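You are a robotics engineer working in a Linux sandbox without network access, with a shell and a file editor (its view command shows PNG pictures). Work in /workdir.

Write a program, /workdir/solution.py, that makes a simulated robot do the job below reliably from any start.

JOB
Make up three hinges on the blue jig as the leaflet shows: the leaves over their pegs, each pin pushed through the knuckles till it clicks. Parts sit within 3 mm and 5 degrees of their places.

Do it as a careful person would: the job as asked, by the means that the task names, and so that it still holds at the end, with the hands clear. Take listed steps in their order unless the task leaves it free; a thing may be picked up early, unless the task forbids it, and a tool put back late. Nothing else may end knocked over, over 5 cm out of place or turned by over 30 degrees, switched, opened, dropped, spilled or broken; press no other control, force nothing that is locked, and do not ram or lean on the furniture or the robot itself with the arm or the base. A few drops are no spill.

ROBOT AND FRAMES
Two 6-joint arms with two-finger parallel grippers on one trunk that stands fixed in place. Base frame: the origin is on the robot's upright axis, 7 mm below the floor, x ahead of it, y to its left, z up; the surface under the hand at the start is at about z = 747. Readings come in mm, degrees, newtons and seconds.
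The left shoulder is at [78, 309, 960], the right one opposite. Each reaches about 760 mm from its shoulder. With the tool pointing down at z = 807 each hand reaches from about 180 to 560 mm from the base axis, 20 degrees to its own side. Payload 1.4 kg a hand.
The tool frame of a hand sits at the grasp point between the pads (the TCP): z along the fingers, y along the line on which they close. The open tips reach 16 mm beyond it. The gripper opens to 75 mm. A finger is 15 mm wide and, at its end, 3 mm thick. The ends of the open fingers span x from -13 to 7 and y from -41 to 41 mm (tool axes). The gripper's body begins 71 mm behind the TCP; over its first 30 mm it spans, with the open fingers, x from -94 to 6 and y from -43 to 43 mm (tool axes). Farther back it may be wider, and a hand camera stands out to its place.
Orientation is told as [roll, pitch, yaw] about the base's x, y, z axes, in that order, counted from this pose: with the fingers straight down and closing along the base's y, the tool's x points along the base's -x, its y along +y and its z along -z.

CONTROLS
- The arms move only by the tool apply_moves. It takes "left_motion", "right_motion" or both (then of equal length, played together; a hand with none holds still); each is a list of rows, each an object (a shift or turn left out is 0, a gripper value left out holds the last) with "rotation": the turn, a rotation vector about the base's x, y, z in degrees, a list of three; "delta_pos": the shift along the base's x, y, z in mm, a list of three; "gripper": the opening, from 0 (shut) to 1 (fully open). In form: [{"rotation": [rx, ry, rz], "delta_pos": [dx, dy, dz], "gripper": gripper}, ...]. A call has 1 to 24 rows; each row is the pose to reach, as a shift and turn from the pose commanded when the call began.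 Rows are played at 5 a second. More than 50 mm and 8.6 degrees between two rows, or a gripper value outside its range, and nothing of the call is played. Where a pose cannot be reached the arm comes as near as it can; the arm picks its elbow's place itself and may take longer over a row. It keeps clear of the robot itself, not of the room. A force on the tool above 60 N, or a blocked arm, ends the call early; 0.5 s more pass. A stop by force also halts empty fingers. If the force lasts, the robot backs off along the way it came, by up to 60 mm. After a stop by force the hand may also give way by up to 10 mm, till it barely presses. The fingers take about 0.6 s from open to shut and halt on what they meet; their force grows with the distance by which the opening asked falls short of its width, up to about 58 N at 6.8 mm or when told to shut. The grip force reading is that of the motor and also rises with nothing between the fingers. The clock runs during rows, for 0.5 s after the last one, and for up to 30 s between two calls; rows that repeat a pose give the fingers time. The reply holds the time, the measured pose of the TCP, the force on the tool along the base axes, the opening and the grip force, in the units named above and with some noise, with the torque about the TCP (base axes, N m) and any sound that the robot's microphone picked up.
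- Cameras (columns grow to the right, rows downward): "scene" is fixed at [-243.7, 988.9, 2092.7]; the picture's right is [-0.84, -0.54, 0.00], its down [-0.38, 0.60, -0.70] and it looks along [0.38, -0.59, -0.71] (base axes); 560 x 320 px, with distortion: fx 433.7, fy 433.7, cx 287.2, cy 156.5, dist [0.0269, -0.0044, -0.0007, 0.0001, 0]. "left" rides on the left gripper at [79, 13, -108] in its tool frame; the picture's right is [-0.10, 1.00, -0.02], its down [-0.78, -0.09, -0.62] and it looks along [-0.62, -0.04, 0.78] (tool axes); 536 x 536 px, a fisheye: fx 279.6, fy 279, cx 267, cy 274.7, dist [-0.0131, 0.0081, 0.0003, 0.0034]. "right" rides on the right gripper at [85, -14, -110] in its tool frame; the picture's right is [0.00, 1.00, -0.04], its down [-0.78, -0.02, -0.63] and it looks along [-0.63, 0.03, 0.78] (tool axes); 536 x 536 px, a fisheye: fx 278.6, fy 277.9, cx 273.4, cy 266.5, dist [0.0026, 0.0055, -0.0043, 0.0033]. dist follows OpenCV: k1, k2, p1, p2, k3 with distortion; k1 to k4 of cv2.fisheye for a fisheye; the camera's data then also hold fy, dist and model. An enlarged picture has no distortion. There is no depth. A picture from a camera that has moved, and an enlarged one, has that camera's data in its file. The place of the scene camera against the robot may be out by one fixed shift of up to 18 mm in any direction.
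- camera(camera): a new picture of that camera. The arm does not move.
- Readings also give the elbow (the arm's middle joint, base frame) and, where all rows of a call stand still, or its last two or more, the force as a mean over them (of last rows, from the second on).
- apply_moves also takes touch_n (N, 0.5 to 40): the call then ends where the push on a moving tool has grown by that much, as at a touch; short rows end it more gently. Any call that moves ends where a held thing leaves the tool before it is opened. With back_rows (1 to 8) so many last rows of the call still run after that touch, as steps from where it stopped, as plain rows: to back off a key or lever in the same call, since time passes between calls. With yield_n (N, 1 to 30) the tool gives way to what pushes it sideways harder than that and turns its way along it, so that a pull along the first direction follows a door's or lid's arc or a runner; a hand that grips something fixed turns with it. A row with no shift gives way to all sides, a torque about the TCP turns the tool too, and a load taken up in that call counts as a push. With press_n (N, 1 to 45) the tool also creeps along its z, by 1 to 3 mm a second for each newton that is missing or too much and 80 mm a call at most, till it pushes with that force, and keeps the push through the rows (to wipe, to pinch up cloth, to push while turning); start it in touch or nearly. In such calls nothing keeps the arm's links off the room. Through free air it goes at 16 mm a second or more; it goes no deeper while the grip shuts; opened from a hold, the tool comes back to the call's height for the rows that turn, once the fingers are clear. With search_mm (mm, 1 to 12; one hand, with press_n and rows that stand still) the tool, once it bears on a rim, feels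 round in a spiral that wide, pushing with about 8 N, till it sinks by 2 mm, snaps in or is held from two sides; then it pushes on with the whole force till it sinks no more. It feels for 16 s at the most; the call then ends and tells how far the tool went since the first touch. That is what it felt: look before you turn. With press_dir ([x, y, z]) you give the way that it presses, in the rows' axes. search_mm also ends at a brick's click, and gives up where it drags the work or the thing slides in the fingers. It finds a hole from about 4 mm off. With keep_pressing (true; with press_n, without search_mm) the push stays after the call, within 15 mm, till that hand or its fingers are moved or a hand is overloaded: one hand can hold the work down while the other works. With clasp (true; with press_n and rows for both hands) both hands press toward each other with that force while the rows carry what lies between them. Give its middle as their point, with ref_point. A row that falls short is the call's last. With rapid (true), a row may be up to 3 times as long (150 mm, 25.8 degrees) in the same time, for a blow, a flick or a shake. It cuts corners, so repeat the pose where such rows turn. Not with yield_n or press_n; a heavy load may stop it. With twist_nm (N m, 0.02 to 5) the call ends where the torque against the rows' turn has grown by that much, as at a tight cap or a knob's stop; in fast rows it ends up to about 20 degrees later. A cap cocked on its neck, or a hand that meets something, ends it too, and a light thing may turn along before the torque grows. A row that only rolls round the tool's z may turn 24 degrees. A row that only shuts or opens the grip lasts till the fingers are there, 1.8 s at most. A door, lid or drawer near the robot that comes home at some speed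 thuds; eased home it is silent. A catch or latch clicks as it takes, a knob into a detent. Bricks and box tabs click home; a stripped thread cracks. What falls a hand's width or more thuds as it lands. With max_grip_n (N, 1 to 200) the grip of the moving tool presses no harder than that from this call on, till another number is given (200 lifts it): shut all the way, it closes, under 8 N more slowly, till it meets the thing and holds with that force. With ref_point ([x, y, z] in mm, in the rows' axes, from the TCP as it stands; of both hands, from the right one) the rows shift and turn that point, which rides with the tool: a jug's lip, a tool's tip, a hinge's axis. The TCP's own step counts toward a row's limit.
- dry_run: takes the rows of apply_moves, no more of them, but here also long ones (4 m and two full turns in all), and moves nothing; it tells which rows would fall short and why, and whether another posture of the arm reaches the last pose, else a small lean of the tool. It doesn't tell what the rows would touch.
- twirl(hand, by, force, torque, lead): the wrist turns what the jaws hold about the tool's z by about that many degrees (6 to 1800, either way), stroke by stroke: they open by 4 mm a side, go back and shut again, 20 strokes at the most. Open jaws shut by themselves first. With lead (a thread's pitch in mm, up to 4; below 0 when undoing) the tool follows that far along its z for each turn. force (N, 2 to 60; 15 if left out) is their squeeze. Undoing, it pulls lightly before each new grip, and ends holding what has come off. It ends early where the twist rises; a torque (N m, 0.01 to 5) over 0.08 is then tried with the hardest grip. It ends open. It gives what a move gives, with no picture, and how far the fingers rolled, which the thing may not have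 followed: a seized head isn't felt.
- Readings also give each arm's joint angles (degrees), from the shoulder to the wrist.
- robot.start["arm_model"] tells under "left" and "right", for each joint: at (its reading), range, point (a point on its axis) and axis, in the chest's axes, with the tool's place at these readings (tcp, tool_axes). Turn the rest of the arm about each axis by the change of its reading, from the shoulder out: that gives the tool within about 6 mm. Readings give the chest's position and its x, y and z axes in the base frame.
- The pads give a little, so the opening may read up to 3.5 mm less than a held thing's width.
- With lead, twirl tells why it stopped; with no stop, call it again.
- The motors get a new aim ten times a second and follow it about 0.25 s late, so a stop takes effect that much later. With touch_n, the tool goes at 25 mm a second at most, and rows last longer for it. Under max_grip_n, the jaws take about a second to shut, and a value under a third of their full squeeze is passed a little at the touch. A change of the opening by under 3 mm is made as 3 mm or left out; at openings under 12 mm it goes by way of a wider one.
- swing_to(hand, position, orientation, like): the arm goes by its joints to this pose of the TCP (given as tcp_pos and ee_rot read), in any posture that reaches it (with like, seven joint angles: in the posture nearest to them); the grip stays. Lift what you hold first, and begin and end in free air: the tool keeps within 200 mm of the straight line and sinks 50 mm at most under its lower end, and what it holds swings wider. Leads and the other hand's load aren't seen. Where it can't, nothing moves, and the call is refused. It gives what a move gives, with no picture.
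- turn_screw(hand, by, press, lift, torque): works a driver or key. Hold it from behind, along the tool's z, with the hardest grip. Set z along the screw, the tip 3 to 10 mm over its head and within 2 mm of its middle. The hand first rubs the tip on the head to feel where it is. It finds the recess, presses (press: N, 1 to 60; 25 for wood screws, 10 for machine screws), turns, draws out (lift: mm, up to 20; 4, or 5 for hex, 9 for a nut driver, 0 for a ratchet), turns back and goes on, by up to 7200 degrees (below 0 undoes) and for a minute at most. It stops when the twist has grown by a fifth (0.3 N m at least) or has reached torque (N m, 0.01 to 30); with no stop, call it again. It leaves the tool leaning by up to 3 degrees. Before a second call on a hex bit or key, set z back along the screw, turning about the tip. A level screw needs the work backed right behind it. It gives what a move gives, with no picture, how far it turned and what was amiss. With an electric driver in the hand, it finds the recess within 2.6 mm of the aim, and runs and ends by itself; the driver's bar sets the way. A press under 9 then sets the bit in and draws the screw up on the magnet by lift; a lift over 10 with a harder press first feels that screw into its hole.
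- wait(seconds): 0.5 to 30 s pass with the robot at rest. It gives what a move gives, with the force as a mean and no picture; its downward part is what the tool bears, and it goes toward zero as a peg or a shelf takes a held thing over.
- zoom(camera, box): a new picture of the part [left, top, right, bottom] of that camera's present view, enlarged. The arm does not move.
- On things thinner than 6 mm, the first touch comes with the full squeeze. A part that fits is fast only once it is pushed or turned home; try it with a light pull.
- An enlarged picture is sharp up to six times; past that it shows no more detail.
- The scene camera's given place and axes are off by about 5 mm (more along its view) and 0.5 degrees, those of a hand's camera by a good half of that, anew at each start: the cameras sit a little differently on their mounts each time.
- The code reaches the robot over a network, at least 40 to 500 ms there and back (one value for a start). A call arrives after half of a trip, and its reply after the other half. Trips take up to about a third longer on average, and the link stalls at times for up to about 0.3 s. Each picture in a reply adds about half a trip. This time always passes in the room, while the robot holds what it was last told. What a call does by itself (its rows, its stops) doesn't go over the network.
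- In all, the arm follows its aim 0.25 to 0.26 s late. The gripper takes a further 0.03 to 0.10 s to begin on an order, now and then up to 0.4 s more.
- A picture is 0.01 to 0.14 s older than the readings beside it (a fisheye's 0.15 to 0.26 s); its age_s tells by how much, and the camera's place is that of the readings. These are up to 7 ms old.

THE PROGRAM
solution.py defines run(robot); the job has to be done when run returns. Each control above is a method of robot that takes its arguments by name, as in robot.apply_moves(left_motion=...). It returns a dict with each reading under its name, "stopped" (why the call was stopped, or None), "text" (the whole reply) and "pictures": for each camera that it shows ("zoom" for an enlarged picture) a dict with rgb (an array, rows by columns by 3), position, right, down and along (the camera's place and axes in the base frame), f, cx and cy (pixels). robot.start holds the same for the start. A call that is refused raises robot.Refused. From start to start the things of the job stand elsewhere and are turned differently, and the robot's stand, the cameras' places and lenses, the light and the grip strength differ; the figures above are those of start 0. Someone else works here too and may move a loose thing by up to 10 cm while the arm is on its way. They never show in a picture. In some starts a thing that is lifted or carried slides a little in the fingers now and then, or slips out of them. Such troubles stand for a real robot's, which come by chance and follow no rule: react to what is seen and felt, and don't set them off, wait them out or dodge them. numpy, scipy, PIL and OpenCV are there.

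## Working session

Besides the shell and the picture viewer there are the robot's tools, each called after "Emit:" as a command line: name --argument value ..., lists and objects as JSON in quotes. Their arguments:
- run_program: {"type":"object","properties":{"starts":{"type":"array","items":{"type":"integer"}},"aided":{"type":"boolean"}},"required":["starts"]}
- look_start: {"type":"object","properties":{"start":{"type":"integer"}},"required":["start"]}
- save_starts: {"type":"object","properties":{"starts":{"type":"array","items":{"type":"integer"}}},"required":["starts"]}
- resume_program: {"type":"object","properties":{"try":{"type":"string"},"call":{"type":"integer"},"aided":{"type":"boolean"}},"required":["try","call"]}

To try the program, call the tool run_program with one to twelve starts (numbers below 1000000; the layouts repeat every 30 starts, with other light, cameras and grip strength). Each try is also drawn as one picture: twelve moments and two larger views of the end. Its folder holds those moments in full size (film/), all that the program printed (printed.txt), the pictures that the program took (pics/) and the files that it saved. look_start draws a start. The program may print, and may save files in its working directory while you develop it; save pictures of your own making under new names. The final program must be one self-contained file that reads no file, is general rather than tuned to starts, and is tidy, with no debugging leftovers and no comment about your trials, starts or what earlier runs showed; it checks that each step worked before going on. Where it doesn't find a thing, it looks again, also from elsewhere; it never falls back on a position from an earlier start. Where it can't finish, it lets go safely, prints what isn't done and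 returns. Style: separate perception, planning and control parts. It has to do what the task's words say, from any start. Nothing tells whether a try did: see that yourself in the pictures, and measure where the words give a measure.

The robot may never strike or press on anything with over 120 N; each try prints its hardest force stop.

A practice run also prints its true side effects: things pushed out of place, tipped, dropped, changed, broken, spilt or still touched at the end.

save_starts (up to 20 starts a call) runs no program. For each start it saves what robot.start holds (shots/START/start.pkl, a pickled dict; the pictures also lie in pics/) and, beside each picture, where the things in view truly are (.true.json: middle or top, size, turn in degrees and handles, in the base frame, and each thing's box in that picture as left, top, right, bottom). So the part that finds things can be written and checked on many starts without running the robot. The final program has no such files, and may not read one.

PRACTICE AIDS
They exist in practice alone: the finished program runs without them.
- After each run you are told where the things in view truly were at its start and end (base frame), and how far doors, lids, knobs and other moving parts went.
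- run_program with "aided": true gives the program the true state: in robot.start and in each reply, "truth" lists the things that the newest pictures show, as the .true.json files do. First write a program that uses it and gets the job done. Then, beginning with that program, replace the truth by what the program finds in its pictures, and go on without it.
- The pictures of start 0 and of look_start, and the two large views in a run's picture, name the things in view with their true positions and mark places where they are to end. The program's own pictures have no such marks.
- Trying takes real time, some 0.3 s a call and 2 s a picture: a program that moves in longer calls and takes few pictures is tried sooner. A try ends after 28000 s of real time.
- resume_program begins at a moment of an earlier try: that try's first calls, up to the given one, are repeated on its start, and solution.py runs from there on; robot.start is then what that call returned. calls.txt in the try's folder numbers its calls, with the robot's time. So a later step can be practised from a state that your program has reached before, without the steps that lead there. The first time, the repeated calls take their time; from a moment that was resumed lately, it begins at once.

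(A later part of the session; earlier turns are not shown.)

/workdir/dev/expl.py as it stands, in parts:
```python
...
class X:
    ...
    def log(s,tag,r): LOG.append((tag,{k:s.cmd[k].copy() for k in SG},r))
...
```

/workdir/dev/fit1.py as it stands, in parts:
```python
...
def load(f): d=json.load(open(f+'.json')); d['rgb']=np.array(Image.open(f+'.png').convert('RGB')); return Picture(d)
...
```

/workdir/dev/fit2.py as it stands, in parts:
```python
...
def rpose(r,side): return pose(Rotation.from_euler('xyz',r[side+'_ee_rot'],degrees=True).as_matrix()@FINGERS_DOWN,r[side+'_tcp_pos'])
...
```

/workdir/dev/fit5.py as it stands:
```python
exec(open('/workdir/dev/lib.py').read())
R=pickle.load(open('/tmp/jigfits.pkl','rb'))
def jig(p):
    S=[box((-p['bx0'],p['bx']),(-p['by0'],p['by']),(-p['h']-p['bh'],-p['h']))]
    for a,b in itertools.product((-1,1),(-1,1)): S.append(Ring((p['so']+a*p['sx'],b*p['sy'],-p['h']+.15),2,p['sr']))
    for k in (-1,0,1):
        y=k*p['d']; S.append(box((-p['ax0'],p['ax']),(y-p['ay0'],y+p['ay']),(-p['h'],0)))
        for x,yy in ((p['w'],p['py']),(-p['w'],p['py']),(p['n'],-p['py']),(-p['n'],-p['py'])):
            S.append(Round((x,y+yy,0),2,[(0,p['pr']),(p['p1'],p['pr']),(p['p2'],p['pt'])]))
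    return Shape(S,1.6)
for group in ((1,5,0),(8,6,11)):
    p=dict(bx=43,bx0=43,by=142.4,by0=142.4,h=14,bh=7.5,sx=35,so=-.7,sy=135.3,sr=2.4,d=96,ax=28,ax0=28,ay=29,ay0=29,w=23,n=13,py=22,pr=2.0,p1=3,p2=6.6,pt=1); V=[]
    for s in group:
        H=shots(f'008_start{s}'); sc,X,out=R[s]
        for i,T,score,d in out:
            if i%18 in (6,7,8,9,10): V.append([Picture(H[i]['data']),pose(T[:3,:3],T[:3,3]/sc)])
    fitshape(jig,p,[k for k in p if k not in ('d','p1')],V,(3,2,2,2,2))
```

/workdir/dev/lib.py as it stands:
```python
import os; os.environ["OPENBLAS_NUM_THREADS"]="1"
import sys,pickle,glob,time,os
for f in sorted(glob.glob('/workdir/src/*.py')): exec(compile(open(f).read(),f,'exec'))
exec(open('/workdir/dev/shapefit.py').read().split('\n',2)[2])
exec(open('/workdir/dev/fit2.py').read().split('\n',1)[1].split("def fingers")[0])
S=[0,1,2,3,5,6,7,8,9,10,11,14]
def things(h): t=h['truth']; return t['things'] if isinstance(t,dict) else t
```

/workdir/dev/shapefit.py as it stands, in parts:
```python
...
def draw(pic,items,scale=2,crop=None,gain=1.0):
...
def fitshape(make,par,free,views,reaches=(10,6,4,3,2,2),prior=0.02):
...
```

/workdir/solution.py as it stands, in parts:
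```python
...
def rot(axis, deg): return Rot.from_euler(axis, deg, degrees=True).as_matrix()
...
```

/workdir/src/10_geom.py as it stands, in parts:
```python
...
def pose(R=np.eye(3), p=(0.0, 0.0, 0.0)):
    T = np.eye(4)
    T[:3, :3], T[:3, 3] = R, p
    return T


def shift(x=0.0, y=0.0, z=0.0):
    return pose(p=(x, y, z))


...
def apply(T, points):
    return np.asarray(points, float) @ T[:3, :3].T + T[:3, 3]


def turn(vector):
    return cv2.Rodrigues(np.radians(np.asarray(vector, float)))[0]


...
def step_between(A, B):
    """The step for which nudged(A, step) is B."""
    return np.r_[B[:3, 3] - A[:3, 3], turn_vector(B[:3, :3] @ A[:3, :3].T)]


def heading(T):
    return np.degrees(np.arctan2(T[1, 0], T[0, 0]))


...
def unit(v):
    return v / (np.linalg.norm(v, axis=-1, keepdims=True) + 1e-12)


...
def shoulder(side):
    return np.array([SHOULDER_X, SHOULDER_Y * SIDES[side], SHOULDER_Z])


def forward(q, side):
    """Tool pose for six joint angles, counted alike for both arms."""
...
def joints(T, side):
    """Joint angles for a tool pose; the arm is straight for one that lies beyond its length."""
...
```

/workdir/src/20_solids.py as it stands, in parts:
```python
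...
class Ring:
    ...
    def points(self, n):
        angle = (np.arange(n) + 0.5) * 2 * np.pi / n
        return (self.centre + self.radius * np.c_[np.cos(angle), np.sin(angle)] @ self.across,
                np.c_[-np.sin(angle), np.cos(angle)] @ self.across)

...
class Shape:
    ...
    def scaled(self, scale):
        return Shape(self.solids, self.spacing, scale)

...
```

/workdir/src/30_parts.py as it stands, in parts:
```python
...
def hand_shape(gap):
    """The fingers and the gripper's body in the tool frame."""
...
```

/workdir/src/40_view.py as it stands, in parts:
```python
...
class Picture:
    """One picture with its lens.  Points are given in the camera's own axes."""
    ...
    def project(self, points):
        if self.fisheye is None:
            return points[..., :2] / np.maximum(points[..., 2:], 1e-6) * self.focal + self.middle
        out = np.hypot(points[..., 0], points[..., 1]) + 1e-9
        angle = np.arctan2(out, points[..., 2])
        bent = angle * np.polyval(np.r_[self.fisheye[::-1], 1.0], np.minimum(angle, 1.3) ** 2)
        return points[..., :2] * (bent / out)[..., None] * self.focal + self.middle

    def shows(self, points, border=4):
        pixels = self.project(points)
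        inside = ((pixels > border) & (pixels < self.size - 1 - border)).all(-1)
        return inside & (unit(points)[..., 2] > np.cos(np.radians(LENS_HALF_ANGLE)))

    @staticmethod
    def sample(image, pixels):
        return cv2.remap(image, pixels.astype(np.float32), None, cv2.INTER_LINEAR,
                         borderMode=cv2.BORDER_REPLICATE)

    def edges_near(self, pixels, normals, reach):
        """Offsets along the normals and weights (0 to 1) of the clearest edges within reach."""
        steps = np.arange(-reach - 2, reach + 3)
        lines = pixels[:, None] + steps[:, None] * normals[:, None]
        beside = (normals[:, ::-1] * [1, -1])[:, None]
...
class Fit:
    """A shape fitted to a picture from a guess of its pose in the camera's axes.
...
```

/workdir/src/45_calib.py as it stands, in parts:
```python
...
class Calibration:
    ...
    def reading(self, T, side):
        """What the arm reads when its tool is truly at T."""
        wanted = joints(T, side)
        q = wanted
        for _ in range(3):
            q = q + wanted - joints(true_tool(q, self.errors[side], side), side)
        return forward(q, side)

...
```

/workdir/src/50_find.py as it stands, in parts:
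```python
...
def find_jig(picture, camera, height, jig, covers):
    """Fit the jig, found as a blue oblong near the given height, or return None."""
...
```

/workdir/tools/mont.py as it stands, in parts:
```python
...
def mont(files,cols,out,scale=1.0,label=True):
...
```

```bash
cd /workdir && cat > dev/lag.py <<'E'
exec(open('/workdir/dev/lib.py').read())
def loads(q):
    upper, fore, wrist = np.sin(np.radians([q[1], q[1] + q[2] - FOREARM_BEND, q[1:4].sum()]))
    hand = forward(np.r_[0.0, q[1:]], 'left')[:3, :3] @ [0.1, 0.0, 1.0]
    wrist = 0.6 * wrist + 0.4 * hand[0]
    return np.array([0,0.55 * upper + 0.35 * fore + 0.1 * wrist, 0.8 * fore + 0.2 * wrist, wrist, -hand[1],0])
for s in S[:7]:
    L=pickle.load(open(f'runs/008_start{s}/log.pkl','rb'))
    if s==0: print([j['range'] for j in L[0][2]['arm_model']['left']['joints']] if 'joints' in L[0][2]['arm_model']['left'] else L[0][2]['arm_model']['left'])
    for sd in SIDES:
        Q=[(joints(rpose(r,sd),sd),joints(c[sd],sd)) for t,c,r in L if sd+'_tcp_pos' in r]
        q=np.array([a for a,b in Q]); e=(q-np.array([b for a,b in Q]))[1:]; dq=np.diff(q,axis=0); ld=np.array([loads(a) for a in q[1:]]); out=[]
        for j in range(6):
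            k=abs(dq[:,j])>1; A=np.c_[np.ones(len(e)),ld[:,j],np.sign(dq[:,j])][k]; x=np.linalg.solve(A.T@A+np.diag([1,.01,.01]),A.T@e[k,j]); out.append(np.r_[x,(e[k,j]-A@x).std()])
        print(s,sd[0],*np.array(out).T)
E
python dev/lag.py
```

```text
{'at': [-26.08, 5.08, 0.0, 101.36, 73.32, 90.59, -26.09], 'range': [[-148.0, 173.0], [-88.0, 118.0], [0.0, 0.0], [2.0, 175.0], [-88.0, 88.0], [2.0, 178.0], [-118.0, 118.0]], 'point': [[60.0, 300.0, -40.9], [78.0, 308.8, 0.0], [78.0, 308.8, 0.0], [99.0, 319.0, 263.0], [325.3, 429.8, 251.2], [361.0, 447.3, 177.4], [325.5, 430.4, 141.9]], 'axis': [[0.0, 0.0, -1.0], [-0.4396, 0.8982, 0.0], [0.0, 0.0, 0.0], [-0.4396, 0.8982, 0.0], [-0.4396, 0.8982, 0.0], [0.8982, 0.4396, 0.0042], [0.0007, -0.0111, 0.9999]], 'slides': [False, False, False, False, False, False, False], 'tcp': [281.4, 431.8, 10.9], 'tool_axes': [[-1.0, 0.0002, 0.0007], [0.0002, 0.9999, 0.0111], [-0.0007, 0.0111, -0.9999]]}
0 l [-0.17 -0.23  0.08  0.14  0.53  0.26] [ 0.    0.68 -0.53  1.07  0.27  0.  ] [-0.12 -0.27 -0.16 -0.03 -0.2  -0.12] [0.09 0.41 0.73 0.64 0.2  0.14]
0 r [ 0.32 -0.04  0.04  0.08 -0.69 -0.26] [ 0.    0.19 -0.12  0.77 -0.75  0.  ] [-0.05 -0.27 -0.22 -0.21 -0.28 -0.1 ] [0.16 0.28 0.37 0.43 0.18 0.22]
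1 l [-0.18 -0.31  0.28  0.48  0.41  0.19] [ 0.    1.61 -1.97  4.3  -0.25  0.  ] [-0.09 -0.25  0.18  0.19 -0.27 -0.12] [0.18 0.63 1.29 0.8  0.25 0.23]
1 r [ 0.19 -0.09  0.13 -0.18 -0.44 -0.2 ] [ 0.    0.04  0.22  0.02 -0.81  0.  ] [-0.12 -0.28 -0.13 -0.11 -0.26 -0.2 ] [0.12 0.33 0.62 0.4  0.17 0.13]
2 l [-0.24 -0.11  0.    0.18  0.56  0.23] [ 0.    0.28 -0.05  0.23 -0.13  0.  ] [-0.13 -0.39 -0.3  -0.17 -0.26 -0.13] [0.07 0.27 0.47 0.52 0.21 0.14]
2 r [-0.06 -0.03 -0.06  0.11  0.14 -0.15] [ 0.    0.1   0.08 -0.34 -0.07  0.  ] [-0.18 -0.21 -0.13 -0.13 -0.21 -0.19] [0.11 0.16 0.24 0.14 0.11 0.12]
3 l [-0.24 -0.1   0.02 -0.09  0.56  0.26] [ 0.    0.21 -0.04  0.46 -0.48  0.  ] [-0.02 -0.23 -0.14 -0.23 -0.11 -0.03] [0.19 0.43 0.49 0.35 0.1  0.2 ]
3 r [ 0.17 -0.14  0.25  0.3  -0.45 -0.3 ] [ 0.    0.97 -1.46  2.75 -0.07  0.  ] [-0.06 -0.17  0.14  0.01 -0.31 -0.18] [0.09 0.43 1.   0.57 0.19 0.1 ]
5 l [ 0.24 -0.03  0.08  0.11 -0.42 -0.27] [ 0.    0.02 -0.08 -0.12  0.07  0.  ] [ 0.01 -0.2   0.01 -0.08 -0.26 -0.12] [0.14 0.29 0.31 0.24 0.1  0.18]
5 r [ 0.19 -0.3   0.55  0.19 -0.52 -0.31] [ 0.    1.35 -2.13  2.05 -0.16  0.  ] [-0.12 -0.16  0.27 -0.22 -0.2  -0.14] [0.14 0.72 1.63 0.67 0.22 0.16]
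6 l [-0.27 -0.16 -0.06 -0.01  0.59  0.42] [ 0.    0.07  0.31  0.15 -1.06  0.  ] [-0.11 -0.11 -0.09 -0.21 -0.24 -0.18] [0.15 0.34 0.49 0.45 0.17 0.19]
6 r [-0.1  -0.05 -0.07 -0.12  0.26 -0.07] [ 0.    0.03  0.33 -0.24 -0.76  0.  ] [-0.09 -0.29 -0.05 -0.05 -0.23 -0.07] [0.11 0.14 0.31 0.3  0.14 0.16]
7 l [-0.22 -0.37  0.16 -0.19  0.52  0.52] [ 0.    0.69 -0.34  1.39 -0.42  0.  ] [-0.12 -0.28  0.03  0.02 -0.27 -0.2 ] [0.1  0.36 0.87 0.65 0.18 0.11]
7 r [ 0.3   0.01 -0.08  0.11 -0.61 -0.2 ] [ 0.    0.32 -0.14  0.86  0.61  0.  ] [-0.05 -0.38 -0.26 -0.21 -0.16 -0.07] [0.17 0.38 0.55 0.46 0.22 0.17]
```

```bash
cd /workdir && cat > dev/lag2.py <<'E'
exec(open('/workdir/dev/lag.py').read().split('for s in S')[0])
for s in S[:8]:
    L=pickle.load(open(f'runs/008_start{s}/log.pkl','rb'))
    for sd in SIDES:
        Q=[(joints(rpose(r,sd),sd),c[sd]) for t,c,r in L if sd+'_tcp_pos' in r]
        q=np.array([a for a,b in Q]); dq=np.diff(q,axis=0); ld=np.array([loads(a) for a in q[1:]]); k=abs(dq)>1
        def res(x,raw=False):
            qc=np.array([joints(shift(*x[:3])@c@pose(FINGERS_DOWN@turn(x[3:6])@FINGERS_DOWN),sd) for a,c in Q[1:]])
            e=(q[1:]-qc-ld*x[6:12]-np.sign(dq)*x[12:18])*k
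            return e if raw else np.r_[e.ravel()/.15,x[6:]/1]
        x=least_squares(res,np.zeros(18)).x
        print(s,sd[0],x[:6].round(1),L[0][2][sd+'_ee_rot'],x[7:11].round(1),x[12:],res(x,1).std(0))
E
python dev/lag2.py
```

```text
0 l [ 0.1 -0.4 -0.1  0.7  0.  -0.1] [0.6, 0.0, 0.0] [-0.1  0.3 -0.5  0.9] [-0.09 -0.33 -0.3  -0.12 -0.12 -0.14] [0.09 0.13 0.23 0.23 0.07 0.1 ]
0 r [-0.7  0.5 -0.5 -0.7  0.3  0.1] [-0.8, 0.1, 0.1] [-0.2  0.1 -0.1 -1.3] [-0.07 -0.25 -0.22 -0.11 -0.26 -0.13] [0.09 0.15 0.17 0.14 0.08 0.14]
1 l [-0.5  0.2 -0.5  0.9  0.4 -0.2] [0.6, 0.3, -0.1] [-0.  -0.  -0.6  0.6] [-0.08 -0.39 -0.37 -0.16 -0.1  -0.12] [0.09 0.13 0.18 0.16 0.12 0.12]
1 r [ 2.8 -1.4  2.2 -0.5 -0.5 -0.2] [-0.4, -0.1, 0.0] [-0.2  1.1 -0.6  0.1] [-0.13 -0.31 -0.11 -0.07 -0.27 -0.21] [0.14 0.19 0.36 0.26 0.1  0.09]
2 l [ 0.5 -0.8  1.1  0.6 -0.1 -0.1] [0.7, 0.1, 0.0] [-0.1  0.6 -0.8  0.2] [-0.13 -0.45 -0.37 -0.21 -0.25 -0.14] [0.06 0.11 0.2  0.15 0.08 0.1 ]
2 r [-0.   0.3  0.1  0.1  0.1 -0.2] [0.1, 0.1, -0.2] [-0.   0.1 -0.3 -0.1] [-0.17 -0.2  -0.15 -0.12 -0.19 -0.18] [0.08 0.11 0.16 0.1  0.07 0.08]
3 l [-0.7 -1.   0.6  0.6 -0.1 -0.2] [0.6, -0.1, 0.0] [ 0.3 -0.1 -0.2  0.3] [ 0.01 -0.21 -0.11 -0.15 -0.05 -0.06] [0.13 0.18 0.17 0.11 0.06 0.11]
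3 r [-1.5 -1.  -0.2 -0.8  0.4 -0.1] [-0.6, 0.3, -0.1] [ 0.5 -0.7  1.   0.9] [-0.07 -0.24  0.01 -0.03 -0.17 -0.21] [0.06 0.2  0.38 0.24 0.12 0.09]
5 l [-0.2 -0.1  0.9 -0.4 -0.1 -0.1] [-0.4, 0.1, -0.1] [ 0.3 -0.   0.1  0.2] [ 0.01 -0.22 -0.03 -0.11 -0.27 -0.13] [0.08 0.17 0.18 0.13 0.06 0.1 ]
5 r [-3.  -1.3 -6.6 -0.8  1.2  0. ] [-0.6, 0.2, -0.1] [-0.6 -0.8 -0.9 -1.3] [-0.09 -0.13  0.1  -0.34 -0.04 -0.16] [0.1  0.3  0.64 0.41 0.19 0.12]
6 l [ 0.4 -1.1  0.5  0.6 -0.3  0.1] [0.7, -0.1, 0.1] [-0.2  0.5 -0.3 -0.3] [-0.11 -0.14 -0.09 -0.21 -0.24 -0.2 ] [0.11 0.08 0.11 0.1  0.1  0.12]
6 r [-1.5  0.7 -0.5  0.4  0.  -0.1] [0.2, 0.0, -0.2] [ 0.4 -0.4  0.7 -1. ] [-0.11 -0.28 -0.03 -0.   -0.25 -0.09] [0.06 0.08 0.16 0.15 0.09 0.09]
7 l [ 0.6 -1.1  0.1  0.5 -0.3  0.3] [0.5, -0.2, 0.3] [-0.2  0.4  0.2  0. ] [-0.13 -0.29 -0.1   0.01 -0.27 -0.22] [0.08 0.12 0.25 0.15 0.09 0.08]
7 r [ 0.1  1.2 -0.3 -0.6  0.2  0.2] [-0.6, 0.2, 0.1] [ 0.   0.1 -0.   0.3] [-0.01 -0.37 -0.29 -0.09 -0.13 -0.1 ] [0.11 0.14 0.21 0.16 0.12 0.09]
8 l [ 0.4 -0.8  1.  -0.4 -0.5 -0.1] [-0.4, -0.3, 0.0] [ 0.2  0.2 -0.5  0.7] [-0.13 -0.31 -0.14 -0.18 -0.24 -0.21] [0.08 0.11 0.16 0.13 0.07 0.1 ]
8 r [ 0.2 -1.   1.  -0.5 -0.3 -0.1] [-0.5, -0.2, 0.0] [ 0.2  0.1 -0.2 -0.1] [-0.06 -0.25 -0.05 -0.03 -0.18 -0.13] [0.1  0.11 0.21 0.18 0.04 0.08]
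```

```bash
cd /workdir && cat runs/006*/calls.txt | head; python - <<'E'
import pickle,glob,collections
c=collections.Counter()
for f in glob.glob('runs/00[3-8]*/log.pkl'):
    for t,_,r in pickle.load(open(f,'rb')):
        if t.startswith('go'):
            for l in r['text'].split('\n'):
                import re
                c[re.sub(r'[-\d.]+','#',l)[:200]]+=1
            last=r
for k,v in c.most_common(): print(v,k)
print(last.keys())
E
```

```text
1 2.2 s apply_moves
2 2.5 s camera
3 2.8 s zoom
4 4.0 s apply_moves
496 time: #
496 left_tcp_pos: [#, #, #]
496 left_ee_rot: [#, #, #]
496 left_ft_force: [#, #, #]
496 left_ft_torque: [#, #, #]
496 left_finger_gap: #
496 left_grip_force: #
496 left_joint angles: [#, #, #, #, #, #, #]
496 left_elbow: [#, #, #]
496 right_tcp_pos: [#, #, #]
496 right_ee_rot: [#, #, #]
496 right_ft_force: [#, #, #]
496 right_ft_torque: [#, #, #]
496 right_finger_gap: #
496 right_grip_force: #
496 right_joint angles: [#, #, #, #, #, #, #]
496 right_elbow: [#, #, #]
496 chest position: [#, #, #]
496 chest axes: [[#, #, #], [#, #, #], [#, #, #]]
317 right joints allow a turn about the tool's z of: [#, #]
179 left joints allow a turn about the tool's z of: [#, #]
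40 left_mean force: [#, #, #]
40 right_mean force: [#, #, #]
1 left hand out of reach, approached as far as the arm can: row # (row #: the arm can't take that pose from this posture; short by # mm and # degrees)
dict_keys(['stopped', 'text', 'time', 'left_tcp_pos', 'left_ee_rot', 'left_ft_force', 'left_ft_torque', 'left_finger_gap', 'left_grip_force', 'left_joint angles', 'left_elbow', 'right_tcp_pos', 'right_ee_rot', 'right_ft_force', 'right_ft_torque', 'right_finger_gap', 'right_grip_force', 'right_joint angles', 'right_elbow', "right joints allow a turn about the tool's z of", 'chest position', 'chest axes', 'truth', 'pictures'])
```

```bash
cd /workdir && df -h . | tail -1; du -sh runs; ls runs/008_start0 runs/008_start0/pics | head -20; cat runs/008_start0/pics/003_*.json | head -c 900
cat > src/70_arm.py <<'E'
# ======================================================================================
# Control: one arm
# ======================================================================================

USUAL_LAG = np.array([0.12, 0.33, 0.28, 0.17, 0.2, 0.15])  # friction holds each joint back by this
MOST_ROWS = 24


class Arm:
    """One arm with its gripper and camera.  Poses asked for and told are true ones, not readings."""

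    def __init__(self, robot, side, calibration):
        self.robot, self.side, self.calibration = robot, side, calibration
        self.note(robot.start)
        self.command, self.opening, self.lag, self.trim = self.reading, FULL_GAP, USUAL_LAG.copy(), np.zeros(6)
        self.lens = Picture(robot.start["pictures"][side])
        calibration.mounts[side] = inv(self.lens.read_pose) @ self.reading

    def note(self, reply):
        turned = Rotation.from_euler("xyz", reply[f"{self.side}_ee_rot"], degrees=True).as_matrix()
        self.reading = pose(turned @ FINGERS_DOWN, reply[f"{self.side}_tcp_pos"])
        self.gap, self.force = reply[f"{self.side}_finger_gap"], np.array(reply[f"{self.side}_ft_force"])

    @property
    def tool(self):
        return self.calibration.true(self.reading, self.side)

    @property
    def mount(self):
        return self.calibration.mounts[self.side]

    def play(self, commands, **options):
        """Send a row for each commanded pose; False if the robot did not get through them."""
        for first in range(0, len(commands), MOST_ROWS):
            batch = commands[first:first + MOST_ROWS]
            steps = [step_between(self.command, T).tolist() for T in batch]
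            rows = [{"delta_pos": s[:3], "rotation": s[3:], "gripper": float(self.opening / FULL_GAP)} for s in steps]
            reply = self.robot.apply_moves(**{f"{self.side}_motion": rows}, **options)
            self.note(reply)
            if reply["stopped"] or "out of reach" in reply["text"]:
                self.command, self.trim = self.reading, np.zeros(6)
                return False
            self.command = batch[-1]
        return True

    def move(self, *waypoints, pace=30.0):
        """Go through the tool poses at some mm a row, aiming past the last by the joints' lag."""
        wanted = [self.calibration.reading(T, self.side) for T in waypoints]
        goal = joints(wanted[-1], self.side)
        way = goal - joints(([self.reading] + wanted)[-2], self.side)
        wanted[-1] = forward(goal + self.trim + self.lag * np.tanh(way / 0.2), self.side)
        rows = [T for A, B in zip([self.command] + wanted, wanted) for T in glide(A, B, pace)]
        return self.play(rows + rows[-1:])

    def grip(self, opening, **options):
        self.opening = opening
        self.play([self.command] * 3, **options)

    def look(self, points=None):
        """A picture from the hand's camera, enlarged round the given points if there are any."""
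        camera = self.tool @ inv(self.mount)
        if points is None:
            data = self.robot.camera(camera=self.side)["pictures"][self.side]
        else:
            frame = self.lens.frame(apply(inv(camera), points))
            data = self.robot.zoom(camera=self.side, box=frame)["pictures"]["zoom"]
        return Sight(Picture(data), camera, (hand_shape(self.gap), self.mount, 1.2), self.calibration.scale)


E
cat > src/60_plan.py <<'E'
# ======================================================================================
# Planning
# ======================================================================================

JOINT_LOW = np.array([-100.0, -30.0, 24.0, -85.0, -80.0, -114.0])
JOINT_HIGH = np.array([100.0, 110.0, 150.0, 85.0, 80.0, 114.0])


def tool_pose(position, yaw=0.0, pitch=0.0, roll=0.0):
    """Fingers down, tipped forward by the pitch, then leant by the roll and turned by the yaw."""
    return pose(rot("z", yaw) @ rot("x", roll) @ rot("y", -pitch) @ FINGERS_DOWN, position)


def tool_values(T):
    yaw, roll, pitch = Rotation.from_matrix(T[:3, :3] @ FINGERS_DOWN).as_euler("ZXY", degrees=True)
    return np.r_[T[:3, 3], yaw, -pitch, roll]


def glide(A, B, pace):
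    """Tool poses from A to B, at most pace mm apart, easing in and out."""
    start, way = tool_values(A), tool_values(B) - tool_values(A)
    rows = int(np.ceil(1.3 * max(np.linalg.norm(way[:3]) / pace, np.linalg.norm(way[3:]) / min(6.5, pace / 2), 0.5)))
    shares = np.arange(1, rows + 1) / rows
    values = start + np.outer(shares - 0.3 * np.sin(2 * np.pi * shares) / (2 * np.pi), way)
    return [tool_pose(v[:3], *v[3:]) for v in values]


def leeway(T, side, calibration):
    """By how many degrees the joints keep within their ranges at this true tool pose."""
    true = joints(T, side)
    read = true - calibration.errors[side][:6]
    return min((read - JOINT_LOW).min(), (JOINT_HIGH - read).min(), true[2] - JOINT_LOW[2])


def viewpoint(position, yaw, pitch, side, calibration):
    """The nearest reachable thing to this tool pose: pitched further, or else drawn back."""
    inward = unit((shoulder(side) - position) * [1, 1, 0])
    for back, more in itertools.product(range(0, 400, 15), range(0, 19, 3)):
        T = tool_pose(position + back * inward, yaw, min(pitch + more, 38))
        if leeway(T, side, calibration) > 12:
            return T
    return None


E
python - <<'E'
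s=open('src/40_view.py').read()
s=s.replace('''    @staticmethod
    def sample(''','''    def frame(self, points):
        """A square box [left, top, right, bottom] of the picture round these points."""
        pixels = self.project(points)
        half = int(np.clip(np.ptp(pixels, axis=0).max() / 2 + 14, 48, 200))
        middle = np.clip((pixels.min(0) + pixels.max(0)) / 2, half, self.size - half).astype(int)
        return np.r_[middle - half, middle + half].tolist()

    @staticmethod
    def sample(''')
s+='''class Sight:
    """A picture, with the pose of its camera in the room and the hand that hides part of it."""

    def __init__(self, picture, camera, hand, scale):
        self.picture, self.camera, self.hand, self.scale = picture, camera, hand, scale

    def fit(self, shape, guess, slack, others=()):
        """Fit a shape from a guess of its pose in the room; others are parts that may hide it."""
        covers = [(SHAPES[part.kind].scaled(self.scale), inv(self.camera) @ part.pose, 0.8) for part in others]
        fit = Fit(self.picture, shape.scaled(self.scale), inv(self.camera) @ guess, slack, [self.hand] + covers)
        fit.pose = self.camera @ fit.pose
        return fit


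'''
open('src/40_view.py','w').write(s)
E
cat > tools/build.sh <<'E'
#!/bin/sh
# usage: build.sh [extra files]
cd /workdir; cat src/*.py "$@" > solution.py; python -c "import ast;ast.parse(open('solution.py').read())"
E
chmod +x tools/build.sh
cat > dev/exp1.py <<'E'
import pickle
np.set_printoptions(precision=2,suppress=True,linewidth=170)
def run(robot):
    c=Calibration(); arms={s:Arm(robot,s,c) for s in SIDES}; D=[]; M=[]
    th=robot.start['truth']; th=th['things'] if isinstance(th,dict) else th
    side='left' if np.mean([t['centre'][1] for t in th if t['name']==PIN])>-275 else 'right'; g=SIDES[side]; a=arms[side]
    a.move(tool_pose([450,g*150,930],0,25)); v=a.look()
    f=find_jig(v.picture,v.camera,750,SHAPES['jig'].scaled(c.scale),[v.hand]); c.add(side,a.reading,f.pose)
    yaw=heading(c.jig)
    a.move(viewpoint(apply(c.jig,[-190,g*95,90]),yaw,0,side,c)); v=a.look(apply(a.tool,[[0,42,8],[0,-42,8]]))
    f=Fit(v.picture,hand_shape(75),a.mount,[3,2,4,.2,.2,.2]); print('hand',f.score); c.mounts[side]=f.pose
    for p,y,pt in (([-90,95,150],0,12),([-50,95,90],-45,5),([-40,95,60],20,24),([0,95,35],0,20),([-40,95,50],0,-15),([0,120,50],-90,0),([10,120,50],-120,-10),([-10,70,50],70,0),([0,95,30],-45,10),([0,95,25],0,30),([0,0,30],0,30)):
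        T=viewpoint(apply(c.jig,np.array(p)*[1,g,1]),yaw+g*y,pt,side,c)
        if T is None: continue
        a.move(T); v=a.look(); f=v.fit(SHAPES['jig'],c.jig,[5,5,4,1,1,1]); f=v.fit(SHAPES['jig'],f.pose,[2,2,2,1,1,.5])
        z=a.look(apply(f.pose,np.array([[x,(y+p[1]*1.0)*g,-8] for x in(-43,43) for y in (-46,46)])))
        print(p,f.score,step_between(c.jig,f.pose)); D.append((z.picture.__dict__,v.picture.__dict__,inv(v.camera)@f.pose,c.scale,v.hand[1]))
        if f.score>.55: c.add(side,a.reading,inv(v.camera)@f.pose)
    pickle.dump(D,open('jig.pkl','wb'))
    for k in range(3):
        T=tool_pose(apply(c.jig,[0,g*(96+20*k),35]),yaw,25); a.move(shift(z=30)@T,T)
        for i in range(8):
            print('settle',step_between(T,a.tool),joints(a.reading,side)-joints(a.command,side)); a.move(T,pace=5)
        for pace in (1,3,10):
            a.move(shift(z=12)@T,pace=8); a.move(shift(z=8)@T,pace=pace); e=step_between(shift(z=8)@T,a.tool); a.move(T,pace=pace); print('down',pace,e,step_between(T,a.tool))
E
tools/build.sh dev/exp1.py
```

```text
/dev/vda        252G  2.2G   80G   3% /
738M	runs
runs/008_start0:
calls.txt
film
film.png
log.pkl
pics
printed.txt
solution.py

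runs/008_start0/pics:
000_left.json
000_left.png
000_right.json
000_right.png
000_scene.json
000_scene.png
003_left.json
003_left.png
006_left.json
006_left.png
{"position": [222.6, 312.2, 1039.3], "right": [0.0968, 0.9949, 0.0273], "down": [0.7781, -0.0927, 0.6213], "along": [0.6207, -0.039, -0.7831], "f": 279.6, "cx": 267.0, "cy": 274.7, "fy": 279.0, "dist": [-0.0131, 0.0081, 0.0003, 0.0034], "model": "fisheye", "age_s": 0.179}
```

Emit:
run_program --starts '[0,5,8]' --aided true

```text
start 0: the program ran to its end; ended at 117 s after 91 calls; force stops 0; side effects: none; picture: runs/009_start0/film.png
truly, at the start (base frame, mm): two-knuckle leaf middle [534.0, -256.0, 766.0], turned -93.0 degrees; one-knuckle leaf middle [530.0, 253.0, 766.0], turned -100.0 degrees; two-knuckle leaf middle [518.0, 323.0, 766.0], turned -83.0 degrees; one-knuckle leaf middle [554.0, -342.0, 766.0], turned -78.0 degrees; two-knuckle leaf middle [541.0, 184.0, 766.0], turned -89.0 degrees; one-knuckle leaf middle [555.0, -411.0, 766.0], turned -93.0 degrees; hinge pin middle [436.0, -270.0, 766.0], turned -89.0 degrees; hinge pin middle [437.0, -312.0, 766.0], turned -89.0 degrees; hinge pin middle [438.0, -354.0, 766.0], turned -89.0 degrees
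truly, at the end (base frame, mm): two-knuckle leaf middle [534.0, -256.0, 766.0], turned -93.0 degrees; one-knuckle leaf middle [530.0, 253.0, 766.0], turned -100.0 degrees; two-knuckle leaf middle [518.0, 323.0, 766.0], turned -83.0 degrees; one-knuckle leaf middle [554.0, -342.0, 766.0], turned -78.0 degrees; two-knuckle leaf middle [541.0, 184.0, 766.0], turned -89.0 degrees; one-knuckle leaf middle [555.0, -411.0, 766.0], turned -93.0 degrees; hinge pin middle [436.0, -270.0, 766.0], turned -89.0 degrees; hinge pin middle [437.0, -312.0, 766.0], turned -89.0 degrees; hinge pin middle [438.0, -354.0, 766.0], turned -89.0 degrees; hinge leaflet middle [721.0, 89.0, 882.0], turned -86.0 degrees
] [-1.76 -2.72  3.03  2.14  5.01  1.59]
settle [-18.58  -6.65   2.71   2.83   3.8    1.54] [-1.76 -2.72  3.03  2.14  5.01  1.59]
settle [-18.58  -6.65   2.71   2.83   3.8    1.54] [-1.76 -2.72  3.03  2.14  5.01  1.59]
down 1 [-19.65  -7.2    2.12   2.68   4.12   1.55] [-16.68  -5.16   6.16   2.88   3.49   1.6 ]
down 3 [-18.13  -5.9    2.15   2.85   4.     1.53] [-16.82  -6.03   5.46   2.97   3.38   1.44]
down 10 [-17.02  -6.28   2.47   2.91   3.69   1.49] [-16.02  -5.73   4.86   2.98   3.48   1.44]
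settle [-19.52  -7.73   1.25   2.99   3.63   1.38] [-1.88 -2.76  2.92  1.75  4.83  1.48]
settle [-18.17  -6.67   2.61   2.9    3.64   1.44] [-1.88 -2.6   2.82  2.27  4.93  1.62]
settle [-18.17  -6.67   2.61   2.9    3.64   1.44] [-1.88 -2.6   2.82  2.27  4.93  1.62]
settle [-18.17  -6.67   2.61   2.9    3.64   1.44] [-1.88 -2.6   2.82  2.27  4.93  1.62]
settle [-18.17  -6.67   2.61   2.9    3.64   1.44] [-1.88 -2.6   2.82  2.27  4.93  1.62]
settle [-18.17  -6.67   2.61   2.9    3.64   1.44] [-1.88 -2.6   2.82  2.27  4.93  1.62]
settle [-18.17  -6.67   2.61   2.9    3.64   1.44] [-1.88 -2.6   2.82  2.27  4.93  1.62]
settle [-18.17  -6.67   2.61   2.9    3.64   1.44] [-1.88 -2.6   2.82  2.27  4.93  1.62]
down 1 [-18.21  -6.62   2.46   2.82   3.85   1.39] [-16.69  -5.86   5.4    2.96   3.44   1.48]
down 3 [-18.22  -5.95   1.48   2.83   3.96   1.48] [-15.7   -6.5    5.67   3.06   3.43   1.43]
down 10 [-17.2   -6.02   2.43   2.91   3.85   1.43] [-16.7   -5.85   5.39   3.06   3.43   1.42]
settle [-21.53  -7.84   2.55   2.83   3.89   1.33] [-1.89 -2.92  2.69  2.63  4.64  1.52]
settle [-17.56  -6.16   3.69   2.89   3.6    1.49] [-1.93 -2.49  2.27  2.86  4.85  1.73]
settle [-17.67  -6.06   3.41   2.9    3.7    1.48] [-1.93 -2.41  2.18  2.96  4.88  1.72]
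settle [-17.67  -6.06   3.41   2.9    3.7    1.48] [-1.93 -2.41  2.18  2.96  4.88  1.72]
settle [-17.67  -6.06   3.41   2.9    3.7    1.48] [-1.93 -2.41  2.18  2.96  4.88  1.72]
settle [-17.67  -6.06   3.41   2.9    3.7    1.48] [-1.93 -2.41  2.18  2.96  4.88  1.72]
settle [-17.67  -6.06   3.41   2.9    3.7    1.48] [-1.93 -2.41  2.18  2.96  4.88  1.72]
settle [-17.67  -6.06   3.41   2.9    3.7    1.48] [-1.93 -2.41  2.18  2.96  4.88  1.72]
down 1 [-17.82  -5.73   2.83   2.89   3.7    1.48] [-16.54  -5.65   4.54   2.96   3.49   1.43]
down 3 [-17.85  -5.94   1.29   2.82   3.9    1.43] [-17.44  -5.95   5.05   2.97   3.49   1.43]
down 10 [-18.72  -5.85   2.89   2.82   3.9    1.43] [-16.81  -5.37   5.51   2.95   3.39   1.43]

start 5: the program ran to its end; ended at 131 s after 93 calls; force stops 0; side effects: none; picture: runs/009_start5/film.png
truly, at the start (base frame, mm): two-knuckle leaf middle [419.0, 527.0, 769.0], turned -76.0 degrees; one-knuckle leaf middle [426.0, 457.0, 769.0], turned -67.0 degrees; two-knuckle leaf middle [561.0, -54.0, 769.0], turned -72.0 degrees; one-knuckle leaf middle [574.0, -119.0, 769.0], turned -74.0 degrees; two-knuckle leaf middle [442.0, 388.0, 769.0], turned -76.0 degrees; one-knuckle leaf middle [596.0, -185.0, 769.0], turned -76.0 degrees; hinge pin middle [450.0, -74.0, 770.0], turned -76.0 degrees; hinge pin middle [461.0, -119.0, 770.0], turned -76.0 degrees; hinge pin middle [473.0, -164.0, 770.0], turned -76.0 degrees; hinge leaflet middle [655.0, 252.0, 876.0], turned -77.0 degrees
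truly, at the end (base frame, mm): two-knuckle leaf middle [419.0, 527.0, 769.0], turned -76.0 degrees; one-knuckle leaf middle [426.0, 457.0, 769.0], turned -67.0 degrees; two-knuckle leaf middle [561.0, -54.0, 769.0], turned -72.0 degrees; one-knuckle leaf middle [574.0, -119.0, 769.0], turned -74.0 degrees; two-knuckle leaf middle [442.0, 388.0, 769.0], turned -76.0 degrees; one-knuckle leaf middle [596.0, -185.0, 769.0], turned -76.0 degrees; hinge pin middle [450.0, -74.0, 770.0], turned -76.0 degrees; hinge pin middle [461.0, -119.0, 770.0], turned -76.0 degrees; hinge pin middle [473.0, -164.0, 770.0], turned -76.0 degrees; hinge leaflet middle [655.0, 252.0, 876.0], turned -77.0 degrees
 0.19]
settle [-0.45 -0.6   0.11  0.12  0.03  0.06] [-0.27 -0.11  0.04  0.19  0.33  0.26]
settle [-0.45 -0.6   0.11  0.12  0.03  0.06] [-0.26 -0.09  0.01  0.2   0.34  0.29]
settle [-0.45 -0.6   0.11  0.12  0.03  0.06] [-0.26 -0.09  0.01  0.2   0.34  0.29]
settle [-0.45 -0.6   0.11  0.12  0.03  0.06] [-0.26 -0.09  0.01  0.2   0.34  0.29]
settle [-0.45 -0.6   0.11  0.12  0.03  0.06] [-0.26 -0.09  0.01  0.2   0.34  0.29]
down 1 [-1.94  1.26 -1.59 -0.05  0.19  0.12] [-0.75 -0.07  0.25 -0.13  0.16 -0.02]
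down 3 [-0.62 -0.37 -0.97 -0.14 -0.05  0.03] [-0.76  0.32 -0.33 -0.07  0.29  0.13]
down 10 [ 0.99  0.28 -0.93 -0.12 -0.14  0.03] [-0.06  0.89 -0.68 -0.07 -0.03  0.08]
settle [-1.7  -1.31 -1.74 -0.19  0.01  0.1 ] [-0.17 -0.33  0.24 -0.3  -0.06  0.33]
settle [ 0.86 -0.07  0.16  0.01 -0.03  0.18] [-0.1   0.11  0.05 -0.06  0.03  0.32]
settle [-0.47 -0.91 -0.8   0.01 -0.03 -0.02] [-0.18  0.22 -0.04 -0.15  0.15  0.24]
settle [-1.07 -0.15 -0.85  0.03  0.19  0.13] [-0.14  0.13  0.31 -0.09  0.15  0.26]
settle [ 0.96 -0.54  0.55  0.01 -0.03  0.08] [-0.12  0.19 -0.16  0.24  0.15  0.26]
settle [ 0.45  0.03 -0.32  0.   -0.03  0.08] [-0.04  0.25 -0.31  0.06  0.11  0.16]
settle [ 0.15  0.41 -0.12  0.01 -0.03  0.18] [ 0.06  0.2  -0.08 -0.1   0.09  0.16]
settle [ 0.05 -0.25 -0.32  0.01 -0.03  0.08] [-0.02  0.1   0.03 -0.12  0.12  0.2 ]
down 1 [-1.51 -0.17 -0.06  0.02  0.19  0.03] [-1.67  0.14 -0.54  0.03  0.18  0.13]
down 3 [-1.41 -0.26 -0.49  0.01 -0.03  0.08] [-1.46  0.42 -0.66  0.05  0.08  0.03]
down 10 [-3.64 -0.07 -1.05  0.01  0.5  -0.02] [-2.09  0.31 -1.78 -0.05  0.37  0.03]
settle [-0.43 -0.31 -3.   -0.05  0.02  0.14] [-0.05  0.08  0.02 -0.49  0.03  0.2 ]
settle [ 0.62 -0.41 -0.26 -0.05  0.02  0.04] [-0.07  0.48  0.08 -0.13  0.01  0.21]
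settle [-1.31 -0.31 -1.27 -0.03  0.23  0.09] [-0.08  0.33 -0.04  0.03 -0.    0.22]
settle [ 0.95  0.44  0.7  -0.02 -0.08  0.14] [ 0.05  0.18 -0.03  0.12  0.02  0.16]
settle [-1.2  -0.21 -0.99  0.    0.14  0.09] [-0.01  0.05 -0.01  0.01  0.05  0.18]
settle [-0.47 -0.02  0.38  0.05  0.27  0.13] [-0.07  0.07 -0.01  0.43  0.15  0.23]
settle [-0.58  0.54 -0.4  -0.04  0.23  0.09] [ 0.09  0.12 -0.31  0.39  0.04  0.1 ]
settle [-0.98  0.25 -0.2  -0.04  0.23  0.09] [ 0.11  0.12 -0.1   0.39 -0.09  0.06]
down 1 [-1.24 -0.22 -0.73  0.03  0.05 -0.01] [-1.29 -0.02 -0.89 -0.01  0.13 -0.01]
down 3 [-2.43 -0.13  0.32 -0.04  0.24 -0.11] [-1.99 -0.11 -0.47  0.04  0.26 -0.07]
down 10 [-2.27 -0.31 -1.94  0.01  0.36 -0.06] [-1.48  0.17 -0.38  0.05  0.26  0.03]

start 8: the program ran to its end; ended at 131 s after 93 calls; force stops 0; side effects: none; picture: runs/009_start8/film.png
truly, at the start (base frame, mm): two-knuckle leaf middle [624.0, -131.0, 750.0], turned -67.0 degrees; one-knuckle leaf middle [514.0, 433.0, 750.0], turned -97.0 degrees; two-knuckle leaf middle [530.0, 361.0, 750.0], turned -77.0 degrees; one-knuckle leaf middle [647.0, -206.0, 750.0], turned -89.0 degrees; two-knuckle leaf middle [534.0, 292.0, 750.0], turned -78.0 degrees; one-knuckle leaf middle [660.0, -284.0, 750.0], turned -78.0 degrees; hinge pin middle [517.0, -169.0, 751.0], turned -78.0 degrees; hinge pin middle [527.0, -214.0, 751.0], turned -78.0 degrees; hinge pin middle [536.0, -259.0, 751.0], turned -78.0 degrees
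truly, at the end (base frame, mm): two-knuckle leaf middle [624.0, -131.0, 750.0], turned -67.0 degrees; one-knuckle leaf middle [514.0, 433.0, 750.0], turned -97.0 degrees; two-knuckle leaf middle [530.0, 361.0, 750.0], turned -77.0 degrees; one-knuckle leaf middle [647.0, -206.0, 750.0], turned -89.0 degrees; two-knuckle leaf middle [534.0, 292.0, 750.0], turned -78.0 degrees; one-knuckle leaf middle [660.0, -284.0, 750.0], turned -78.0 degrees; hinge pin middle [517.0, -169.0, 751.0], turned -78.0 degrees; hinge pin middle [527.0, -214.0, 751.0], turned -78.0 degrees; hinge pin middle [536.0, -259.0, 751.0], turned -78.0 degrees; hinge leaflet middle [790.0, 170.0, 856.0], turned -74.0 degrees
 0.17]
settle [ 1.21 -1.54  2.39  0.06 -0.12 -0.05] [-0.25  0.04 -0.3   0.46  0.26  0.16]
settle [-1.78  0.07 -2.28  0.15  0.13 -0.06] [-0.18  0.03  0.18 -0.18  0.22  0.07]
settle [ 0.37 -0.94  1.04  0.11  0.01 -0.  ] [-0.19  0.14 -0.08  0.22  0.24  0.1 ]
settle [ 0.16 -0.54 -0.16  0.14 -0.09 -0.01] [-0.19  0.13 -0.31  0.12  0.31  0.11]
settle [ 0.05 -0.44  0.05  0.1   0.01 -0.  ] [-0.15  0.16 -0.2   0.09  0.27  0.08]
down 1 [-0.85  0.22 -1.06  0.23  0.17 -0.02] [-1.19  0.52 -1.78 -0.27  0.2  -0.01]
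down 3 [-0.54  0.3  -0.72  0.1   0.01 -0.  ] [-0.86  0.43 -0.45 -0.03  0.08 -0.04]
down 10 [-0.23  0.48  0.35  0.01 -0.02  0.06] [-0.48  0.63 -0.83  0.06  0.11  0.  ]
settle [ 0.23  0.64 -1.51  0.15  0.09  0.1 ] [ 0.04 -0.05 -0.41  0.15  0.13  0.02]
settle [-1.26  0.17 -1.1   0.26  0.34  0.09] [-0.07  0.47 -0.26  0.33  0.32  0.13]
settle [ 0.15 -0.07 -0.96 -0.17  0.19  0.09] [ 0.03  0.46 -0.34  0.29 -0.04  0.17]
settle [-0.53  0.17 -1.28  0.32 -0.07  0.13] [-0.09  0.36 -0.01 -0.15  0.25  0.2 ]
settle [ 0.06  0.13  0.07 -0.09  0.22  0.13] [-0.    0.26 -0.08  0.24  0.08  0.2 ]
settle [-1.11 -0.92 -0.68  0.    0.25 -0.03] [-0.09  0.27 -0.29  0.38 -0.13  0.2 ]
settle [ 0.48  0.22 -0.49 -0.07 -0.09  0.08] [-0.01  0.2  -0.02 -0.07 -0.06  0.11]
settle [ 0.08 -0.07 -0.68 -0.11  0.   -0.02] [ 0.07  0.18  0.1  -0.28 -0.15  0.01]
down 1 [-0.19 -0.1  -0.55 -0.1  -0.    0.08] [-0.12  0.42 -1.01 -0.16 -0.12  0.04]
down 3 [-0.27 -0.48 -0.63  0.02 -0.07  0.01] [ 0.28  0.14 -0.46  0.02 -0.07  0.12]
down 10 [ 0.61 -0.    0.05  0.02 -0.07  0.12] [-1.04  0.35 -1.39  0.03  0.15  0.06]
settle [-0.43  0.32 -2.11  0.03  0.11  0.22] [ 0.01 -0.07 -0.19 -0.02  0.09  0.2 ]
settle [ 0.33 -0.65 -0.83  0.14  0.06 -0.14] [-0.11  0.52 -0.1  -0.08  0.18  0.04]
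settle [-0.79  0.32 -1.5   0.13  0.06 -0.14] [-0.08  0.36  0.04 -0.24  0.15 -0.2 ]
settle [ 0.75 -0.76 -0.38  0.13 -0.16 -0.09] [-0.15  0.26  0.16 -0.33  0.22 -0.12]
settle [-1.1   0.13 -0.94  0.11  0.38 -0.19] [-0.08  0.34 -0.21  0.19  0.08 -0.18]
settle [ 0.23 -0.46 -0.44  0.11 -0.09  0.21] [-0.13  0.31 -0.18  0.09  0.19  0.16]
settle [ 0.02 -0.46 -0.53  0.08  0.01  0.22] [-0.17  0.28 -0.15 -0.01  0.35  0.41]
settle [ 0.02 -0.56 -0.43  0.08  0.01  0.22] [-0.17  0.3  -0.22  0.11  0.34  0.42]
down 1 [-1.15  0.39 -0.76  0.1   0.15 -0.04] [-0.08 -0.46 -0.91  0.14  0.05 -0.04]
down 3 [-1.38  0.49 -1.32  0.15  0.27  0.01] [-0.49 -0.16 -1.19  0.11  0.15 -0.04]
down 10 [-0.12  0.26 -0.09 -0.17 -0.16 -0.01] [-1.09  0.5  -1.13 -0.07  0.09 -0.02]
```

```bash
cd /workdir && head -13 runs/009_start0/printed.txt; cat > dev/fit8.py <<'E'
exec(open('/workdir/dev/fit5.py').read().split('for group')[0])
ims=[]
for s in (0,5,8):
    D=pickle.load(open(f'runs/009_start{s}/jig.pkl','rb')); V=[]
    for z,v,T,sc,m in D:
        for d in (z,v):
            pc=Picture.__new__(Picture); pc.__dict__=d; V.append([pc,pose(T[:3,:3],T[:3,3]/sc)])
    p=dict(bx=43,bx0=43,by=142.2,by0=142,h=14.4,bh=7.5,sx=35.4,so=-.3,sy=135.3,sr=2.35,d=96,ax=28,ax0=28.4,ay=29.2,ay0=29,w=23,n=13,py=22,pr=2.1,p1=3,p2=7.2,pt=.8)
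    fitshape(jig,p,[k for k in p if k not in ('d','p1')],V[::2],(5,4,3,2,2,2))
    if s==5: ims=[draw(pc,[(jig(p),T)],1.5,gain=1.3) for pc,T in V[::2]]
mont([ims[i] for i in (3,4,5,6)],2,'/tmp/m.png',1)
E
python dev/fit8.py
```

```text
hand 0.8569596252435348
[-90, 95, 150] 0.6938899083860337 [-3.68 -8.02 -0.62 -0.6   0.11 -0.09]
[-50, 95, 90] 0.6168703486165552 [ 3.1   0.31 -4.37  0.54  0.33  0.67]
[-40, 95, 60] 0.7679070063136875 [-2.88  0.41  4.18  0.18 -0.52  0.38]
[0, 95, 35] 0.7443251776796244 [ 0.51  0.82  2.02  0.2  -0.05 -0.3 ]
[-40, 95, 50] 0.6423641023488003 [-1.04  0.1   1.93 -0.02 -0.11 -0.05]
[0, 120, 50] 0.7401222776185298 [ 0.39 -2.    0.78 -0.99 -2.17 -0.45]
[10, 120, 50] 0.6300607357552437 [-0.32  1.38 -1.4   0.66 -2.13 -1.04]
[-10, 70, 50] 0.36054861877893046 [ 3.62 -3.27  3.53  0.03 -0.93 -0.31]
[0, 95, 30] 0.6738741331726498 [ 0.32 -0.56 -0.15 -0.46 -0.19 -0.18]
[0, 95, 25] 0.7407073729504009 [-1.43  1.14  0.81  0.07  0.06  0.11]
[0, 0, 30] 0.7322827130435724 [-0.32  1.32 -0.73 -0.07  0.26 -0.1 ]
settle [-20.1   -8.3    3.34   2.84   3.8    1.54] [-1.78 -3.16  3.07  1.98  4.87  1.58]
rms 0.2876052167093982 inl 0.6480080685829551 {'bx': (44.82, 0.03), 'bx0': (41.78, 0.02), 'by': (142.2, 1.77), 'by0': (142.22, 0.02), 'h': (14.57, 0.02), 'bh': (8.95, 0.02), 'sx': (35.65, 0.02), 'so': (-0.17, 0.03), 'sy': (135.31, 0.02), 'sr': (2.67, 0.01), 'ax': (28.01, 0.02), 'ax0': (28.2, 0.02), 'ay': (29.09, 0.01), 'ay0': (28.98, 0.01), 'w': (22.86, 0.02), 'n': (12.84, 0.02), 'py': (21.97, 0.01), 'pr': (2.24, 0.01), 'p2': (7.44, 0.03), 'pt': (0.79, 0.02)}
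rms 0.26204859235101446 inl 0.694230290972395 {'bx': (44.77, 0.03), 'bx0': (41.76, 0.02), 'by': (142.32, 0.02), 'by0': (142.0, 1.77), 'h': (14.49, 0.01), 'bh': (8.84, 0.02), 'sx': (35.6, 0.02), 'so': (-0.07, 0.02), 'sy': (135.27, 0.02), 'sr': (2.67, 0.01), 'ax': (28.04, 0.02), 'ax0': (28.14, 0.01), 'ay': (29.07, 0.01), 'ay0': (28.98, 0.01), 'w': (22.83, 0.01), 'n': (12.79, 0.01), 'py': (21.93, 0.01), 'pr': (2.29, 0.01), 'p2': (7.43, 0.03), 'pt': (0.82, 0.01)}
rms 0.2747474841195985 inl 0.6661378889566809 {'bx': (44.76, 0.03), 'bx0': (41.77, 0.02), 'by': (142.27, 0.02), 'by0': (142.0, 1.77), 'h': (14.58, 0.02), 'bh': (8.94, 0.02), 'sx': (35.52, 0.02), 'so': (-0.13, 0.02), 'sy': (135.27, 0.02), 'sr': (2.67, 0.01), 'ax': (27.98, 0.02), 'ax0': (28.17, 0.02), 'ay': (29.09, 0.01), 'ay0': (28.91, 0.01), 'w': (22.76, 0.0), 'n': (12.75, 0.02), 'py': (21.92, 0.01), 'pr': (2.25, 0.01), 'p2': (7.51, 0.03), 'pt': (0.81, 0.01)}
```

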